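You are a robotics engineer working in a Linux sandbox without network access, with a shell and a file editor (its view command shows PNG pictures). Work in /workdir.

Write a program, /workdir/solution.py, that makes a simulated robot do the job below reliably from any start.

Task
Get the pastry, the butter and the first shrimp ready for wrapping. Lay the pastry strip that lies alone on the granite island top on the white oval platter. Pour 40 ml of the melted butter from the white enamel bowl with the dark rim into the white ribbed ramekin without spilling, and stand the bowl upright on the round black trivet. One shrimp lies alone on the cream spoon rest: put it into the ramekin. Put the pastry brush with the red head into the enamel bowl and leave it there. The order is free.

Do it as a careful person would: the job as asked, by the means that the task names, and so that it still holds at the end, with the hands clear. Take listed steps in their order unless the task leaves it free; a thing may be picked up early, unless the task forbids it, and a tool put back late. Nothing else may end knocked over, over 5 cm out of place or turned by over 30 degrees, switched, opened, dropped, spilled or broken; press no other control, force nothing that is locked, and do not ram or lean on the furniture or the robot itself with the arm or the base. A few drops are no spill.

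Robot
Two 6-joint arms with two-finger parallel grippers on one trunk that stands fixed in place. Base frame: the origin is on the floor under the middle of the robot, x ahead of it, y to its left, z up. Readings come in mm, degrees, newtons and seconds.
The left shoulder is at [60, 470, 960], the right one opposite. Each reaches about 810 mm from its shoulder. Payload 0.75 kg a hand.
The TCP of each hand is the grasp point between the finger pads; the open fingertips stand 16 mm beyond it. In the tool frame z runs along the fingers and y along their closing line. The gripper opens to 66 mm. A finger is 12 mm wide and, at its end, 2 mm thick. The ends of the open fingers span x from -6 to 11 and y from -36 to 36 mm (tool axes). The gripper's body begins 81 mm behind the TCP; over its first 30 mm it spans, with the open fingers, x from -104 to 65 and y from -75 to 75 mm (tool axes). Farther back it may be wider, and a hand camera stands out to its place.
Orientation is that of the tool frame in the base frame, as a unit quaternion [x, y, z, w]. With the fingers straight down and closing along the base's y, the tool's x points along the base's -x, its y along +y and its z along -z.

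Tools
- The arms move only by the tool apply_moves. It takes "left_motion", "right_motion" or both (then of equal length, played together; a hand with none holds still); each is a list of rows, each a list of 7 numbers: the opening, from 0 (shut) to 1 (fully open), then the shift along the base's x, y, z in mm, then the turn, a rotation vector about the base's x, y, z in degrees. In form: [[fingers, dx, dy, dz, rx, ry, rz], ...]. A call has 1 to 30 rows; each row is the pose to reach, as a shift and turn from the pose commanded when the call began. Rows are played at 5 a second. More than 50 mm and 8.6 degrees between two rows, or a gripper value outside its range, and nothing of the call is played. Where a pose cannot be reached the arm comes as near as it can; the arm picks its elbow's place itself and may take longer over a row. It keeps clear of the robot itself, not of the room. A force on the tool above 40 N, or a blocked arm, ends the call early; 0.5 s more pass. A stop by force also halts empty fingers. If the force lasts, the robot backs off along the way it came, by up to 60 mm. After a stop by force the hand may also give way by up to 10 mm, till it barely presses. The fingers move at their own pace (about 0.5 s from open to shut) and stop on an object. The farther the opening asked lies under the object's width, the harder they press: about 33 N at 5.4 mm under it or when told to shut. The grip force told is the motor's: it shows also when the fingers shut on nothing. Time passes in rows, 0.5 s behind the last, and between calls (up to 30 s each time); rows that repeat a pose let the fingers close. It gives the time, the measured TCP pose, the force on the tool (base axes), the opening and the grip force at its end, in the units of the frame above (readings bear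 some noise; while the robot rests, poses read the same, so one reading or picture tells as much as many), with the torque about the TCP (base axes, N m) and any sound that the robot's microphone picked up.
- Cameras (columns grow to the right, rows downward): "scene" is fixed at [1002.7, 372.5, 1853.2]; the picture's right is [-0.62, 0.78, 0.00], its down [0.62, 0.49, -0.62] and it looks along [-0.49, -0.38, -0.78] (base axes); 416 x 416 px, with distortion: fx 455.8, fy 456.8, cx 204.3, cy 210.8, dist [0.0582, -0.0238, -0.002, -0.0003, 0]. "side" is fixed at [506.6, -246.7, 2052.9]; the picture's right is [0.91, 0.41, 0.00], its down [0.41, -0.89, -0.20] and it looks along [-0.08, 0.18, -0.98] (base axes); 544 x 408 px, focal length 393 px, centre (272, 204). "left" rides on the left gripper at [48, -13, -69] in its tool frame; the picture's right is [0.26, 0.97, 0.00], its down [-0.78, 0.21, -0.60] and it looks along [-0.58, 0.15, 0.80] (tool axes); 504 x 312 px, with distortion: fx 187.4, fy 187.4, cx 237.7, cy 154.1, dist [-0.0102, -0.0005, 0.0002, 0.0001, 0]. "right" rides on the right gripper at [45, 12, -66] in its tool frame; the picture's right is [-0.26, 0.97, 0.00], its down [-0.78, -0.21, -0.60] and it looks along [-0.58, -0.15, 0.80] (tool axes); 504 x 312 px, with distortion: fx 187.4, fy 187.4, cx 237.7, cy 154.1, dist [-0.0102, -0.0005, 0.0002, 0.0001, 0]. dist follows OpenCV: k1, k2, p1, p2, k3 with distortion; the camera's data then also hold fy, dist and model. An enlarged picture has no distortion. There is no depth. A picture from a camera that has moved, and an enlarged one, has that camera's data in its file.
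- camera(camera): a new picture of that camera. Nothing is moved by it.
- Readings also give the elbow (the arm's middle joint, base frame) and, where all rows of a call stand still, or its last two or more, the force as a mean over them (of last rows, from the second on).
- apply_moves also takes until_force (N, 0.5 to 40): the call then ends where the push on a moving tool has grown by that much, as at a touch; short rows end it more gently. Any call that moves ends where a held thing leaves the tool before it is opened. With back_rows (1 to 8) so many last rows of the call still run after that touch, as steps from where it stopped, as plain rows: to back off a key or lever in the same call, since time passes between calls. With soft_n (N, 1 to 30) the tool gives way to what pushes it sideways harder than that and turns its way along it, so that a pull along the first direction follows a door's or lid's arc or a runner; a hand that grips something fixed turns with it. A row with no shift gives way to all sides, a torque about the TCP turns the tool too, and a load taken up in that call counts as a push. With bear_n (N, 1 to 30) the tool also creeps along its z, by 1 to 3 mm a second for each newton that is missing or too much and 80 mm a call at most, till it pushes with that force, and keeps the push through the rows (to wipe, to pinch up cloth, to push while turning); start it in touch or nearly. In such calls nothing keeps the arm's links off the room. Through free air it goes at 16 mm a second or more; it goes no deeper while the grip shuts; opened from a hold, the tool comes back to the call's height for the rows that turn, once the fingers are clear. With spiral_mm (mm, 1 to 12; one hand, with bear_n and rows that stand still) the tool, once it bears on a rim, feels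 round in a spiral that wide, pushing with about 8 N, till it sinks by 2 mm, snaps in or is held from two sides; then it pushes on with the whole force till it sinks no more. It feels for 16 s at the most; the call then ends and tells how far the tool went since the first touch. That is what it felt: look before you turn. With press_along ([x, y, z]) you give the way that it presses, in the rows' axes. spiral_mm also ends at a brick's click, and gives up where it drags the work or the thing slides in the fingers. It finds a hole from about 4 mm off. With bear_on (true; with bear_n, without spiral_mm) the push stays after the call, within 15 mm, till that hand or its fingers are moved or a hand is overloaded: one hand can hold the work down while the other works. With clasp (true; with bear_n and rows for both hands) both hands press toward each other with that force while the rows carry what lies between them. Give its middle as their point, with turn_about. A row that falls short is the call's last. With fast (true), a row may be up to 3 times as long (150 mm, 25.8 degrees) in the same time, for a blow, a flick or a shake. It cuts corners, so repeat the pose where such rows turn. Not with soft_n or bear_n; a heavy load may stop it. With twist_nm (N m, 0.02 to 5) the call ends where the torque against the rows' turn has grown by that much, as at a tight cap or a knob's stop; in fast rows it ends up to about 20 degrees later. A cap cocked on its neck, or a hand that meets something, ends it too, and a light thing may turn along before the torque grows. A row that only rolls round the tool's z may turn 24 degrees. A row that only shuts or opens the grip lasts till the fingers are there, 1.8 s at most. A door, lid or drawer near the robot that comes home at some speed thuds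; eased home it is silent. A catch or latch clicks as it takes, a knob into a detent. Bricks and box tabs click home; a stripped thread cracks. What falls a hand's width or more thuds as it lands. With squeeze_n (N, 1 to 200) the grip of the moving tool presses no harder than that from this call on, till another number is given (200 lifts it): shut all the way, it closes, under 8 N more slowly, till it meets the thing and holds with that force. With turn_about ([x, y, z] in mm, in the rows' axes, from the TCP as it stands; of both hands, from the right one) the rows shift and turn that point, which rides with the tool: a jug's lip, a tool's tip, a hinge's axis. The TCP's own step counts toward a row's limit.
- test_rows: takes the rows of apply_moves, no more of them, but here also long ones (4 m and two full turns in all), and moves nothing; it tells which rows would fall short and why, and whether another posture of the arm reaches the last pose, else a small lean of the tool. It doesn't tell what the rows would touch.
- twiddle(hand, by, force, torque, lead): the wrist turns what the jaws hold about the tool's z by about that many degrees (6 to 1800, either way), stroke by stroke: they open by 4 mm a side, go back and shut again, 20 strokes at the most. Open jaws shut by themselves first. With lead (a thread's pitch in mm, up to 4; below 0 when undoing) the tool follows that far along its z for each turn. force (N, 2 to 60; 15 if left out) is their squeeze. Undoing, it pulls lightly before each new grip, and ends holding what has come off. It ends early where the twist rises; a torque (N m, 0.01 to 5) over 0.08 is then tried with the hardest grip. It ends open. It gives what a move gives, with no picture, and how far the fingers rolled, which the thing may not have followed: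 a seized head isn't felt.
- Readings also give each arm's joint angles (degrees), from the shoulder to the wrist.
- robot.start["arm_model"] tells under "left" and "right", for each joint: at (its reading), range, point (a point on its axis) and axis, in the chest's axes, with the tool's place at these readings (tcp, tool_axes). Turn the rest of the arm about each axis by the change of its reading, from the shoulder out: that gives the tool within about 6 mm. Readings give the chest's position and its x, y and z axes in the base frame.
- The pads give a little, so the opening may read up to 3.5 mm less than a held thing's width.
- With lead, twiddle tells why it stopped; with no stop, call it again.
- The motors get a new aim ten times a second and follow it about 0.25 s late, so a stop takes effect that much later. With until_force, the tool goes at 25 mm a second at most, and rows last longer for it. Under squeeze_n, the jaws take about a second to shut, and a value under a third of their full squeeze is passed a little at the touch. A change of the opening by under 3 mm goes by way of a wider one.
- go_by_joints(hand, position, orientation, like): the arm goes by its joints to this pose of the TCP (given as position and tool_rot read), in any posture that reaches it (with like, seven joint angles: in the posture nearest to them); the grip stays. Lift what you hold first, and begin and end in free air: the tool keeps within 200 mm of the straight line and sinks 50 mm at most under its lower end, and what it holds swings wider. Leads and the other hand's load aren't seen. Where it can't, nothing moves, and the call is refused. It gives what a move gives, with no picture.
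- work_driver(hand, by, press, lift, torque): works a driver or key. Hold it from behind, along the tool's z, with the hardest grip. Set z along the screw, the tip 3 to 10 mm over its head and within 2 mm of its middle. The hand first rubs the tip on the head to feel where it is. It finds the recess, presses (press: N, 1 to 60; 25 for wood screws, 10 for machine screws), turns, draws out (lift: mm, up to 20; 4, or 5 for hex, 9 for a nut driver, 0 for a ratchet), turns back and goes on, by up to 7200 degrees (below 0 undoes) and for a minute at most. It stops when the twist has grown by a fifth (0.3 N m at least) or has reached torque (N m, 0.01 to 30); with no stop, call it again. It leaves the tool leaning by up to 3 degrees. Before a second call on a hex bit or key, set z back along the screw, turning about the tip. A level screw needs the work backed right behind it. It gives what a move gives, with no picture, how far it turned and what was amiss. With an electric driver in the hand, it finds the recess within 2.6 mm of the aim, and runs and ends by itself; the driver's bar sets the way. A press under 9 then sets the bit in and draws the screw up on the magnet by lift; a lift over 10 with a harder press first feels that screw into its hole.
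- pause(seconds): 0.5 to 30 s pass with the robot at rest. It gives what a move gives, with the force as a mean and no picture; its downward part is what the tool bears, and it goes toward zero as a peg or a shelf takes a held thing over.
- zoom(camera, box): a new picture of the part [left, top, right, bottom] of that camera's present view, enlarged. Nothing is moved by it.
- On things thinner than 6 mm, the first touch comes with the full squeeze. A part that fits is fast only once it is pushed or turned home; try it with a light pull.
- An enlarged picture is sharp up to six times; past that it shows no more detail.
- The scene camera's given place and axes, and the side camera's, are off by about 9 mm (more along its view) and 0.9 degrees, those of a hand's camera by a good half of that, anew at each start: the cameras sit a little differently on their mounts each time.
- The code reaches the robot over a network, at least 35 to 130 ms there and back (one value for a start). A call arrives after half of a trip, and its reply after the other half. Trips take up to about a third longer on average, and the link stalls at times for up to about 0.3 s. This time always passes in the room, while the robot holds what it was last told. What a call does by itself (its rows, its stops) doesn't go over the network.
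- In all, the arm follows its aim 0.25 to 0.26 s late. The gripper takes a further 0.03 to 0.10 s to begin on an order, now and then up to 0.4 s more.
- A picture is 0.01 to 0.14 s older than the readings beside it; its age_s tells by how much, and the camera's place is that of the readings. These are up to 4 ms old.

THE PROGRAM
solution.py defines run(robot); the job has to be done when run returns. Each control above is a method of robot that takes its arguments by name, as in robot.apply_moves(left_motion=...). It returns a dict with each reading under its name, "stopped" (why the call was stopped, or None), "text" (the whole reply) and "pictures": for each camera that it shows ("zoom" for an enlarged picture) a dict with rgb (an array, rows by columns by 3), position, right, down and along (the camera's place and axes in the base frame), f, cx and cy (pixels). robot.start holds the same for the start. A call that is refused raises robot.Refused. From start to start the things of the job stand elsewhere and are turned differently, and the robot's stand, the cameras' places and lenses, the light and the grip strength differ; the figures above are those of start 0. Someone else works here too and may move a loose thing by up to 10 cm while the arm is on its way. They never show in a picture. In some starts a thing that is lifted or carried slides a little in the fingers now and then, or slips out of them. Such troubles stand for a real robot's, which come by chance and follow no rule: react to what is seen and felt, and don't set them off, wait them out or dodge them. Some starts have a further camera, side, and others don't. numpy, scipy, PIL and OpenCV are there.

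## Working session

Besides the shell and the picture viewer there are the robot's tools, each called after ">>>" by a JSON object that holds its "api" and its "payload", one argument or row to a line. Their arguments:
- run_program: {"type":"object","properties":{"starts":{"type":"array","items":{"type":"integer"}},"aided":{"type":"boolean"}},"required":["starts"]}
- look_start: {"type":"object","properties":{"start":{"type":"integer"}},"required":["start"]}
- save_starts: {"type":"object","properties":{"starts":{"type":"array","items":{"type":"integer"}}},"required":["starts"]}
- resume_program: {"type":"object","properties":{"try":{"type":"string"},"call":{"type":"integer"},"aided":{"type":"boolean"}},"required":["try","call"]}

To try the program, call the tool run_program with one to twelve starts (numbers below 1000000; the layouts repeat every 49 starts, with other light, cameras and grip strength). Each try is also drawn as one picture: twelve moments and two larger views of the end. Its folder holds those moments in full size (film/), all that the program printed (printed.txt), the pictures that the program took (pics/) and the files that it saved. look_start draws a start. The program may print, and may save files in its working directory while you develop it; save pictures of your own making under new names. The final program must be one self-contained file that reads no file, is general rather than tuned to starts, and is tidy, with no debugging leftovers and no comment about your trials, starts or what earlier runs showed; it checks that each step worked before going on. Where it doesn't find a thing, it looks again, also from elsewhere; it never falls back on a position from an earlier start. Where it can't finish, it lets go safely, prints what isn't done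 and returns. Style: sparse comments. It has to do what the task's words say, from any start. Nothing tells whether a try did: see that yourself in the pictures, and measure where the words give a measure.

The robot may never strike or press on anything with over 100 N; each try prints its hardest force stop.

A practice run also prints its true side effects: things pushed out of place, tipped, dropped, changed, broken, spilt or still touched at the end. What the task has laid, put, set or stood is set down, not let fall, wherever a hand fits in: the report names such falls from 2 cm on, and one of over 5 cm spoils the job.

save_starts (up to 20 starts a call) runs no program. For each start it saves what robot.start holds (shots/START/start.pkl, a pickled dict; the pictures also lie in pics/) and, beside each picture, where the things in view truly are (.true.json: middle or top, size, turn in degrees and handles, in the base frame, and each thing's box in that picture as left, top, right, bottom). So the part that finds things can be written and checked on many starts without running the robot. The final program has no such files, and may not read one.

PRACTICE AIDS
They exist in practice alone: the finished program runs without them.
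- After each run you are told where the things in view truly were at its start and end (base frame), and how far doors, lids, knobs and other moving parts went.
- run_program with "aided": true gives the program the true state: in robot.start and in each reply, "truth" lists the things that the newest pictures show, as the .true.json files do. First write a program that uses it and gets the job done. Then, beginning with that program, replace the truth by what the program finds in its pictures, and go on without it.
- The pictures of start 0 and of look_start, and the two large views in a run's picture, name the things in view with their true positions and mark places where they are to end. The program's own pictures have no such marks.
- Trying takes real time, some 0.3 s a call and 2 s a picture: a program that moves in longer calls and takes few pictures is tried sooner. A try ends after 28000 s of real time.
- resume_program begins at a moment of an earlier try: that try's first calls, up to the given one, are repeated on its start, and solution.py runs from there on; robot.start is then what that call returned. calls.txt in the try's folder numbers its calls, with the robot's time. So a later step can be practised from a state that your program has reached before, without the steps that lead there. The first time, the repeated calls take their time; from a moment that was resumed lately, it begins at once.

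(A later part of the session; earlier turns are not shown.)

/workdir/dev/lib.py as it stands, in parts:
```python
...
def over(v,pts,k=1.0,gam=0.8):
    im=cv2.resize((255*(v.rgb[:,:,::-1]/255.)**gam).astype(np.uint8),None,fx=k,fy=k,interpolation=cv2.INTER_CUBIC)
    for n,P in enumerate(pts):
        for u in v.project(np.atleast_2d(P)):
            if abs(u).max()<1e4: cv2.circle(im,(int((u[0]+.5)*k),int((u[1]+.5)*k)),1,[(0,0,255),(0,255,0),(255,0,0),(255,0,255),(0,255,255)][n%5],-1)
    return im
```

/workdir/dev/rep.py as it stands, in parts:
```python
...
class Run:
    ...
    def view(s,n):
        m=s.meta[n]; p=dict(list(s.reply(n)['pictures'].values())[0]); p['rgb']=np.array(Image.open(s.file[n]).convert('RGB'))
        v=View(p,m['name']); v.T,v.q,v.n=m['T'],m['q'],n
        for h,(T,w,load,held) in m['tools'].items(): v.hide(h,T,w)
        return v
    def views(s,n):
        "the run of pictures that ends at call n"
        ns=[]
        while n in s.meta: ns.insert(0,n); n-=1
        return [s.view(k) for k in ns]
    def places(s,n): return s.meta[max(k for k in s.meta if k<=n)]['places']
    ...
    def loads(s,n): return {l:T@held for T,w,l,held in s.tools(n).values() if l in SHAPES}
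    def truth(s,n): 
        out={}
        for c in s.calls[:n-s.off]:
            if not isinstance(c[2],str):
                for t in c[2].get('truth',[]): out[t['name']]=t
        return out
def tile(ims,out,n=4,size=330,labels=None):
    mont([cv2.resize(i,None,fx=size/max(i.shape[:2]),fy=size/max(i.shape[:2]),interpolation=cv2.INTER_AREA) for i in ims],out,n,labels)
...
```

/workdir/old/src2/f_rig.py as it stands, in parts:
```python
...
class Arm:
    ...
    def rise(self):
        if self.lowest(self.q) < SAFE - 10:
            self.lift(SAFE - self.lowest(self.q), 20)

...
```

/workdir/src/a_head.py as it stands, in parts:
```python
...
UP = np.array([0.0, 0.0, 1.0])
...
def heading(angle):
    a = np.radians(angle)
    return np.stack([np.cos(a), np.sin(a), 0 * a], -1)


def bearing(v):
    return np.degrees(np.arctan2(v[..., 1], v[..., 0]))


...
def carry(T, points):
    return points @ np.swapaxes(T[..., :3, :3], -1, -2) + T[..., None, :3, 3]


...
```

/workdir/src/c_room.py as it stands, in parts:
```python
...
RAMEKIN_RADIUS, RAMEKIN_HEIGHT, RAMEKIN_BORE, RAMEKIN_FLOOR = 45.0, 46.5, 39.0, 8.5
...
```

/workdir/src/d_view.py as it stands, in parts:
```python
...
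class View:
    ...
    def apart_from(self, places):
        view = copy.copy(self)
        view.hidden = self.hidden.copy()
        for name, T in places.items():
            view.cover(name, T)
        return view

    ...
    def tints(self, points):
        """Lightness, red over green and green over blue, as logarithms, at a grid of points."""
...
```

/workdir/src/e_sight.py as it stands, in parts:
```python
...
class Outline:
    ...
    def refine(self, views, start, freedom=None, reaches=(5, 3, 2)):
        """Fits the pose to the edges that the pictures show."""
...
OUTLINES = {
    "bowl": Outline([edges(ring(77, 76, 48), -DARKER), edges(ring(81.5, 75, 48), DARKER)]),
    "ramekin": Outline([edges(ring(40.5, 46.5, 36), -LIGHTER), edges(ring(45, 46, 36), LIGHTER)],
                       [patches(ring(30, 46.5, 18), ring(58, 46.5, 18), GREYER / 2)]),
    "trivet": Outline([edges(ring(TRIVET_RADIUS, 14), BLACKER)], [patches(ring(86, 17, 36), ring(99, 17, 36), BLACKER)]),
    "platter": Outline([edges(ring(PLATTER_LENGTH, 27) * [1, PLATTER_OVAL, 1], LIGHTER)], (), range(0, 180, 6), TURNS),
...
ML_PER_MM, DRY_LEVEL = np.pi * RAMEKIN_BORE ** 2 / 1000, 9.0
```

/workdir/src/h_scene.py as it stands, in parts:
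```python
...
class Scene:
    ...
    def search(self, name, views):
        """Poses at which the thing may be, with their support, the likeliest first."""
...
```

View /tmp/a.png

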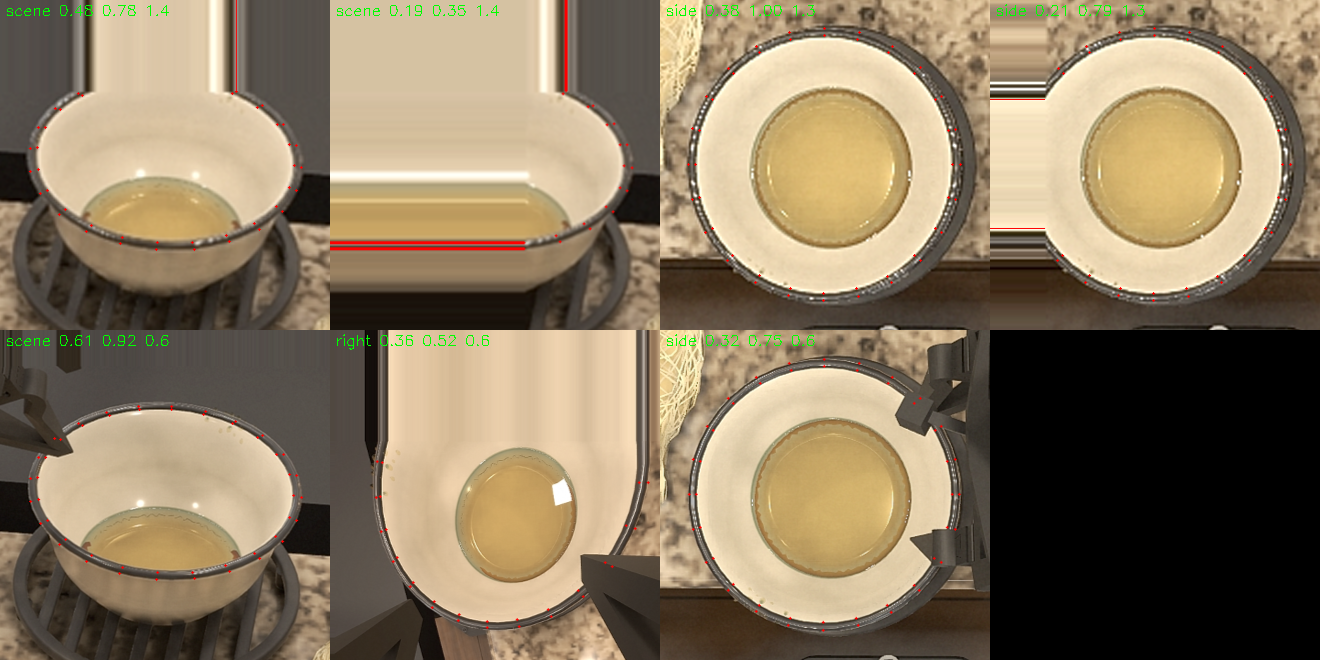

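```bash
cd /workdir && cat > dev/a7.py <<'EOF'
exec(open('/workdir/dev/rep.py').read())
import re
ims=[];lab=[]
for st in (1,3,4,6):
    r=Run(f'012_start{st}'); txt=open(r.dir+'/printed.txt').read()
    n=int(re.search(r'\[ *(\d+) [^\]]*\] +shrimp_in\(\) -> True',txt).group(1))
    V=r.views(n); V=sorted(V,key=lambda v:v.name)
    for v in (V+V)[:3]: ims.append(over(v,[])); lab.append(f'{st} {v.name}')
    print(st,n,r.truth(n)['peeled shrimp'])
for st in (1,4,5,8):
    r=Run(f'012_start{st}'); txt=open(r.dir+'/printed.txt').read()
    n=int(re.search(r'\[ *(\d+) [^\]]*\] +brush_in\(\) -> True',txt).group(1))
    V=r.views(n); V=sorted(V,key=lambda v:v.name)
    for v in (V+V)[:3]: ims.append(over(v,[])); lab.append(f'{st} {v.name}')
    print(st,n,r.truth(n)['pastry brush'],r.truth(n)['white enamel bowl'])
tile(ims,'/tmp/a.png',6,280,lab)
EOF
python3 dev/a7.py
```

```text
1 1253 {'name': 'peeled shrimp', 'centre': [508.0, -6.0, 934.0], 'corners': [[533.0, -9.0, 938.0], [530.0, 21.0, 942.0], [476.0, 3.0, 931.0], [488.0, -19.0, 931.0]], 'top_z': 948.0}
3 896 {'name': 'peeled shrimp', 'centre': [567.0, -145.0, 930.0], 'corners': [[587.0, -159.0, 933.0], [560.0, -120.0, 930.0], [535.0, -126.0, 926.0], [573.0, -178.0, 929.0]], 'top_z': 941.0}
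4 757 {'name': 'peeled shrimp', 'centre': [495.0, -113.0, 930.0], 'corners': [[527.0, -125.0, 929.0], [517.0, -102.0, 933.0], [470.0, -106.0, 930.0], [463.0, -132.0, 926.0]], 'top_z': 941.0}
6 822 {'name': 'peeled shrimp', 'centre': [657.0, -176.0, 930.0], 'corners': [[664.0, -199.0, 934.0], [667.0, -152.0, 930.0], [644.0, -141.0, 926.0], [641.0, -206.0, 928.0]], 'top_z': 941.0}
1 1315 {'name': 'pastry brush', 'centre': [356.0, -76.0, 999.0], 'size': [206.0, 36.0, 11.0], 'yaw': 120.0, 'tilt': 35, 'foot_top_z': [935.0, 1063.0], 'handles': [[372.0, -104.0, 1021.0]]} {'name': 'white enamel bowl', 'centre': [330.0, -31.0, 971.0], 'size': [160.0, 156.0, 78.0], 'yaw': -92.0, 'tilt': 0, 'foot_top_z': [932.0, 1010.0]}
4 852 {'name': 'pastry brush', 'centre': [290.0, -250.0, 998.0], 'size': [206.0, 36.0, 11.0], 'yaw': 0.0, 'tilt': 34, 'foot_top_z': [935.0, 1061.0], 'handles': [[258.0, -249.0, 1019.0]]} {'name': 'white enamel bowl', 'centre': [339.0, -253.0, 971.0], 'size': [160.0, 156.0, 78.0], 'yaw': -92.0, 'tilt': 0, 'foot_top_z': [932.0, 1010.0]}
5 1052 {'name': 'pastry brush', 'centre': [424.0, -39.0, 1002.0], 'size': [206.0, 36.0, 11.0], 'yaw': 160.0, 'tilt': 37, 'foot_top_z': [935.0, 1068.0], 'handles': [[454.0, -50.0, 1025.0]]} {'name': 'white enamel bowl', 'centre': [378.0, -4.0, 971.0], 'size': [160.0, 156.0, 78.0], 'yaw': -91.0, 'tilt': 0, 'foot_top_z': [932.0, 1010.0]}
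8 1169 {'name': 'pastry brush', 'centre': [325.0, -117.0, 999.0], 'size': [206.0, 36.0, 11.0], 'yaw': -2.0, 'tilt': 35, 'foot_top_z': [935.0, 1062.0], 'handles': [[293.0, -116.0, 1020.0]]} {'name': 'white enamel bowl', 'centre': [375.0, -121.0, 971.0], 'size': [160.0, 156.0, 78.0], 'yaw': -92.0, 'tilt': 0, 'foot_top_z': [932.0, 1010.0]}
```

View /tmp/a.png

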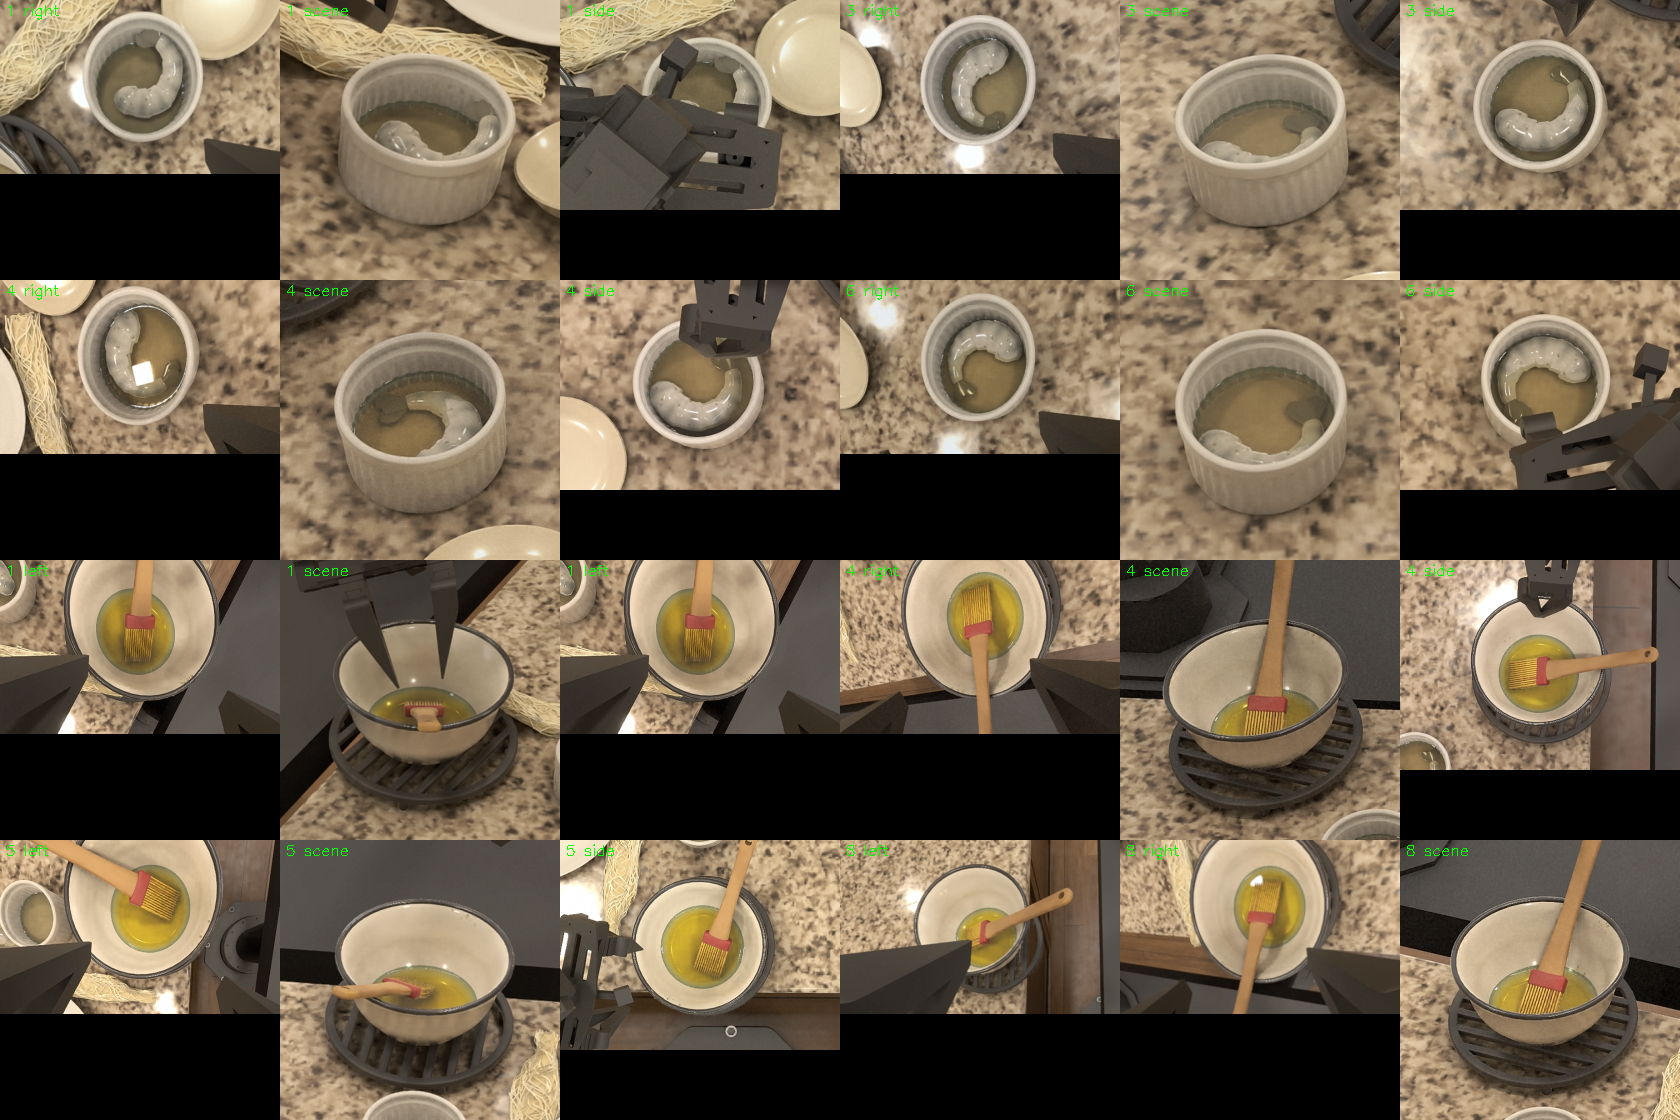

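```bash
cd /workdir && cat > dev/a8.py <<'EOF'
exec(open('/workdir/dev/rep.py').read())
import re
def level(view,T):
    z = np.arange(38, 5, -0.1)
    wall = (RAMEKIN_BORE - 1) * heading(bearing(T[:3, 3] - view.eye) + np.arange(-60, 61, 2.0))
    t=np.median(view.tints(carry(T, wall + z[:, None, None] * UP))[0],axis=1)
    y=t@[-0.2,-1.3,1]; wet=y-np.median(y[:50])>0.16
    a=ML_PER_MM*(z[wet.argmax()]-9) if wet.any() else 0
    y=t@[-0.5,-1.3,1]; rise=y[30:]-y[:-30]
    k=np.argmax(rise>0.2) if (rise>0.2).any() else None
    b=0 if k is None else ML_PER_MM*(z[k+np.argmax(np.gradient(cv2.GaussianBlur(y[k:k+50,None].copy(),(1,0),0,sigmaY=3).ravel()))]-8.7)
    return a,b,rise.max()
for st in (1,3,4,5,6,8):
    r=Run(f'012_start{st}')
    ns=[int(m.group(1)) for m in re.finditer(r'\[ *(\d+) [^\]]*\] +measure\(\w+\) -> None ([\d.]+)',open(r.dir+'/printed.txt').read())][:37]
    rows=[];last=-99
    for n in ns:
        v=r.view(n); P=r.places(n)['ramekin']; O=OUTLINES['ramekin']; vm=v.apart_from(r.loads(n))
        Ta=O.refine([v],P,[2,2,.5,0,0,0]); Tb=O.refine([vm],P,[2,2,.5,0,0,0])
        if n-last>8: Tc=Tb
        last=n
        rows.append([level(v,Ta)[0],level(v,Tb)[0],*level(v,Tc),*(Tb-P)[:3,3]])
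    print(st)
    for k,nm in enumerate(['now','mask','fixed','edge','rise','dx','dy','dz']): print(f'  {nm:5}',' '.join(f'{x[k]:4.1f}' for x in rows))
EOF
python3 dev/a8.py
```

```text
1
  now    0.0  0.0  0.0  0.0  0.0  0.0  0.0  0.0  0.0 -0.0 23.9 24.8 24.8 25.3 24.8 24.8 22.0 24.4 24.8 23.9 21.0 22.5 24.8 22.0 20.1 24.4 24.8 24.8 23.9 23.4 21.0 20.1 17.7 24.4 23.9 24.8 24.4
  mask   0.0  0.0  0.0  0.0  0.0  0.0  0.0  0.0  0.0 -0.0 23.9 24.8 24.8 25.3 24.8 24.8 22.0 24.4 24.8 23.9 21.0 22.5 24.8 22.0 20.1 24.4 24.8 24.8 23.9 23.4 21.0 20.1 17.7 24.4 23.9 24.8 24.4
  fixed  0.0  0.0  0.0  0.0  0.0  0.0  0.0  0.0  0.0  4.8 23.9 24.4 24.8 23.9 23.9 23.9 22.9 22.9 22.9 24.4 24.4 24.4 24.8 24.4 24.8 24.8 24.4 23.9 23.9 23.4 23.4 23.9 23.9 23.4 23.4 23.9 24.4
  edge   0.0  0.0  0.0  0.0  0.0  0.0  0.0  0.0  0.0  0.0 25.3 25.8 26.3 25.3 24.8 25.3 23.9 23.9 23.9 25.8 25.8 25.8 25.8 25.8 26.3 26.3 25.8 24.8 25.3 24.8 24.4 25.3 24.8 24.8 24.8 25.3 25.3
  rise   0.0  0.0  0.0  0.1  0.0  0.0  0.0  0.1  0.0  0.2  0.4  0.4  0.4  0.4  0.4  0.4  0.4  0.4  0.4  0.4  0.4  0.4  0.4  0.4  0.4  0.4  0.4  0.4  0.4  0.4  0.4  0.4  0.4  0.4  0.4  0.4  0.4
  dx    -1.3 -1.5 -0.9 -1.3 -1.2 -1.4 -2.1 -2.1 -2.0 -2.1 -0.6 -0.6 -0.5 -0.5 -0.4 -0.4 -1.1 -0.6 -0.5 -0.6 -1.2 -0.9 -0.4 -1.0 -1.5 -0.4 -0.3 -0.3 -0.5 -0.6 -1.3 -1.5 -1.9 -0.5 -0.5 -0.3 -0.5
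  dy     1.3  1.7  1.0  1.5  1.3  1.9  3.1  3.2  3.3  3.7  0.2  0.1 -0.1  0.0  0.2  0.3  1.3  0.3  0.2  0.5  2.0  1.3  0.0  1.4  2.7  0.2  0.3  0.3  0.7  0.8  2.4  2.9  3.9  0.3  0.3  0.1 -0.1
  dz     1.2  1.9  0.7  1.6  1.5  2.1  3.6  3.8  3.7  4.2  0.6  0.5  0.3  0.1  0.3  0.3  1.6  0.2  0.1  0.8  2.6  1.8  0.4  2.1  3.4  0.6  0.5  0.4  0.9  1.0  2.7  3.4  4.6  0.4  0.4  0.1  0.3
3
  now    0.0  0.0  0.0  0.0  0.0  0.0  0.0  0.0  0.0  7.2 18.6 28.2 31.1 36.3 35.4 34.4 35.8 34.9 35.4 35.4 35.4 35.8 35.8 36.8 35.8 37.3 36.3 38.2 36.3 37.3 36.8 35.8 36.8 37.3 37.3 36.3 36.8
  mask   0.0  0.0  0.0  0.0  0.0  0.0  0.0  0.0  0.0  7.2 18.6 28.2 31.1 36.3 35.4 34.4 35.8 34.9 35.4 35.4 35.4 35.8 35.8 36.8 35.8 37.3 36.3 38.2 36.3 37.3 36.8 35.8 36.8 37.3 37.3 36.3 36.8
  fixed  0.0  0.0  0.0  0.0  0.0  0.0  0.0  0.0  0.0  7.6 19.6 25.3 31.5 36.3 35.8 35.8 35.8 36.3 36.3 35.4 34.4 34.9 36.8 36.3 36.3 36.3 35.8 35.4 35.4 35.8 36.3 35.8 35.8 35.8 36.8 37.3 37.3
  edge   0.0  0.0  0.0  0.0  0.0  0.0  0.0  0.0  0.0  9.1 19.6 24.4 31.5 37.7 37.3 37.3 37.7 37.7 37.7 36.8 36.3 36.3 38.2 37.7 37.7 37.7 36.8 36.8 36.8 37.7 37.7 37.7 37.3 37.7 38.7 38.7 38.7
  rise   0.0  0.0  0.0  0.0  0.1  0.1  0.1  0.1  0.1  0.3  0.4  0.5  0.5  0.4  0.4  0.4  0.4  0.4  0.4  0.4  0.4  0.4  0.4  0.4  0.4  0.4  0.4  0.4  0.4  0.4  0.4  0.4  0.4  0.4  0.4  0.4  0.4
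  dx    -2.1 -0.6 -2.0 -2.0 -1.9 -2.1 -1.5 -1.6 -1.6 -1.7 -1.9 -0.7 -1.6 -1.7 -1.9 -2.3 -1.8 -2.2 -1.9 -2.1 -1.9 -1.8 -1.7 -1.4 -1.7 -1.1 -1.6 -0.7 -1.5 -0.9 -1.2 -1.4 -1.2 -1.0 -1.1 -1.5 -1.6
  dy    -0.0 -0.9  0.1 -0.0 -0.4 -0.3 -0.3 -0.3 -0.4 -0.3 -0.3 -1.2 -0.6  0.0  0.2  0.5  0.2  0.5  0.3 -0.1 -0.1 -0.2 -0.1 -0.3  0.0 -0.5 -0.2 -0.3  0.1 -0.2 -0.1  0.0 -0.2 -0.3 -0.5 -0.2 -0.2
  dz     2.2  0.7  2.1  2.0  1.8  2.1  1.5  1.7  1.7  2.0  2.2  0.4  1.8  2.1  2.3  2.8  2.3  2.8  2.4  2.2  1.9  1.8  2.2  1.7  2.2  1.3  1.8  0.9  1.8  1.3  1.6  1.9  1.5  1.3  1.5  2.0  2.0
4
  now    0.0  0.0  0.0  0.0  0.0  0.0  0.0  0.0  0.0  1.0 13.9 22.5 28.2 32.0 33.4 36.8 39.7 41.6
  mask   0.0  0.0  0.0  0.0  0.0  0.0  0.0  0.0  0.0  1.0 13.9 22.5 28.2 32.0 33.4 36.8 39.7 41.6
  fixed  0.0  0.0  0.0  0.0  0.0  0.0  0.0  0.0  0.0  1.4 15.3 23.9 29.1 34.4 35.4 38.7 43.0 44.0
  edge   0.0  0.0  0.0  0.0  0.0  0.0  0.0  0.0  0.0  0.0 13.9 22.0 28.7 33.4 33.9 39.2 42.5 44.9
  rise   0.1  0.1  0.1  0.0  0.0  0.1  0.1  0.0  0.1  0.2  0.5  0.5  0.5  0.6  0.6  0.5  0.6  0.4
  dx    -0.7 -0.6 -0.6 -0.6 -0.5 -0.7 -0.7 -0.7 -0.8 -0.9 -0.9 -0.6 -0.7 -0.9 -0.8 -0.9 -1.5 -1.1
  dy     1.4  1.5  1.5  1.6  1.5  1.4  1.4  1.6  1.6  1.6  1.4  1.5  1.5  2.0  1.7  1.7  2.5  1.9
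  dz    -0.4 -0.5 -0.8 -0.5 -0.6 -0.3 -0.3 -0.1 -0.1 -0.0 -0.0 -0.1 -0.1  0.5  0.2  0.3  1.3  0.6
5
  now    0.0  0.0  0.0  0.0  0.0  0.0  0.0  0.0  0.0 15.8 26.3 30.6 36.8 38.2 39.2
  mask   0.0  0.0  0.0  0.0  0.0  0.0  0.0  0.0  0.0 15.8 26.3 30.6 36.8 38.2 39.2
  fixed  0.0  0.0  0.0  0.0  0.0  0.0  0.0  0.0  0.0 13.9 23.4 28.7 33.0 36.3 37.3
  edge   0.0  0.0  0.0  0.0  0.0  0.0  0.0  0.0  0.0 16.7 22.0 26.8 34.4 37.3 38.7
  rise   0.0  0.0  0.0  0.0  0.0  0.0  0.0  0.0  0.0  0.3  0.4  0.5  0.4  0.4  0.4
  dx    -1.1 -1.1 -1.1 -1.7 -0.3 -1.4 -2.0 -1.7 -0.2 -0.1 -0.3 -0.5 -0.2 -0.1 -0.2
  dy     1.1  1.8  1.4  2.5  0.4  2.4  2.5  1.7 -0.2 -0.1  0.2  0.3 -0.0  0.0  0.1
  dz     1.4  2.1  1.5  3.1  0.0  3.0  3.1  2.1 -0.3 -0.1 -0.0  0.2 -0.3 -0.0  0.1
6
  now    0.0  0.0  0.0  0.0  0.0  0.0  0.0  0.0  0.0  3.3 16.2 26.3 30.6 34.4 35.4 39.7 42.5
  mask   0.0  0.0  0.0  0.0  0.0  0.0  0.0  0.0  0.0  3.3 16.2 26.3 30.6 34.4 35.4 39.7 42.5
  fixed  0.0  0.0  0.0  0.0  0.0  0.0  0.0  0.0  0.0  4.8 17.7 27.2 32.5 35.4 38.2 42.0 44.9
  edge   0.0  0.0  0.0  0.0  0.0  0.0  0.0  0.0  0.0  4.8 16.2 27.7 33.0 35.4 38.7 42.0 46.4
  rise   0.0  0.1  0.0  0.0  0.0  0.1  0.0  0.1  0.0  0.2  0.5  0.5  0.5  0.5  0.5  0.5  0.4
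  dx    -1.3 -1.4 -1.4 -1.5 -1.5 -1.3 -1.2 -1.5 -1.3 -1.4 -1.3 -1.4 -1.3 -1.4 -1.4 -1.3 -1.4
  dy    -0.6 -0.5 -0.5 -0.4 -0.3 -0.3 -0.3 -0.1 -0.1 -0.0 -0.1  0.0  0.0  0.2 -0.2 -0.1 -0.1
  dz    -0.6 -0.6 -0.6 -0.4 -0.3 -0.6 -0.4 -0.0 -0.1  0.0  0.1  0.1  0.0  0.2  0.2  0.1  0.1
8
  now    0.0  0.0  0.0  0.0  0.0  0.0  0.0  0.0  0.0  5.7 14.8 21.5 27.7 32.0 35.4 38.2 41.6
  mask   0.0  0.0  0.0  0.0  0.0  0.0  0.0  0.0  0.0  5.7 14.8 21.5 27.7 32.5 35.4 38.2 41.6
  fixed  0.0  0.0  0.0  0.0  0.0  0.0  0.0  0.0  0.0  6.7 17.2 24.4 30.6 34.4 35.8 39.7 42.5
  edge   0.0  0.0  0.0  0.0  0.0  0.0  0.0  0.0  0.0  6.7 14.8 23.4 29.6 34.4 34.9 40.1 44.0
  rise   0.0  0.1  0.1  0.0  0.0  0.0  0.0  0.0  0.0  0.3  0.4  0.5  0.5  0.5  0.5  0.5  0.4
  dx    -0.5 -0.5 -0.4 -0.4 -0.6 -0.6 -0.6 -0.9 -1.0 -1.1 -0.8 -1.1 -0.9 -1.5 -1.3 -1.4 -1.0
  dy     0.6  0.6  0.5  0.6  0.8  0.9  0.8  0.9  0.9  1.0  0.6  0.9  0.6  1.2  1.0  1.2  0.9
  dz    -0.1  0.1  0.1 -0.1  0.3  0.4  0.4  0.3  0.5  0.8  0.6  1.0  0.8  1.3  0.8  1.1  0.5
```

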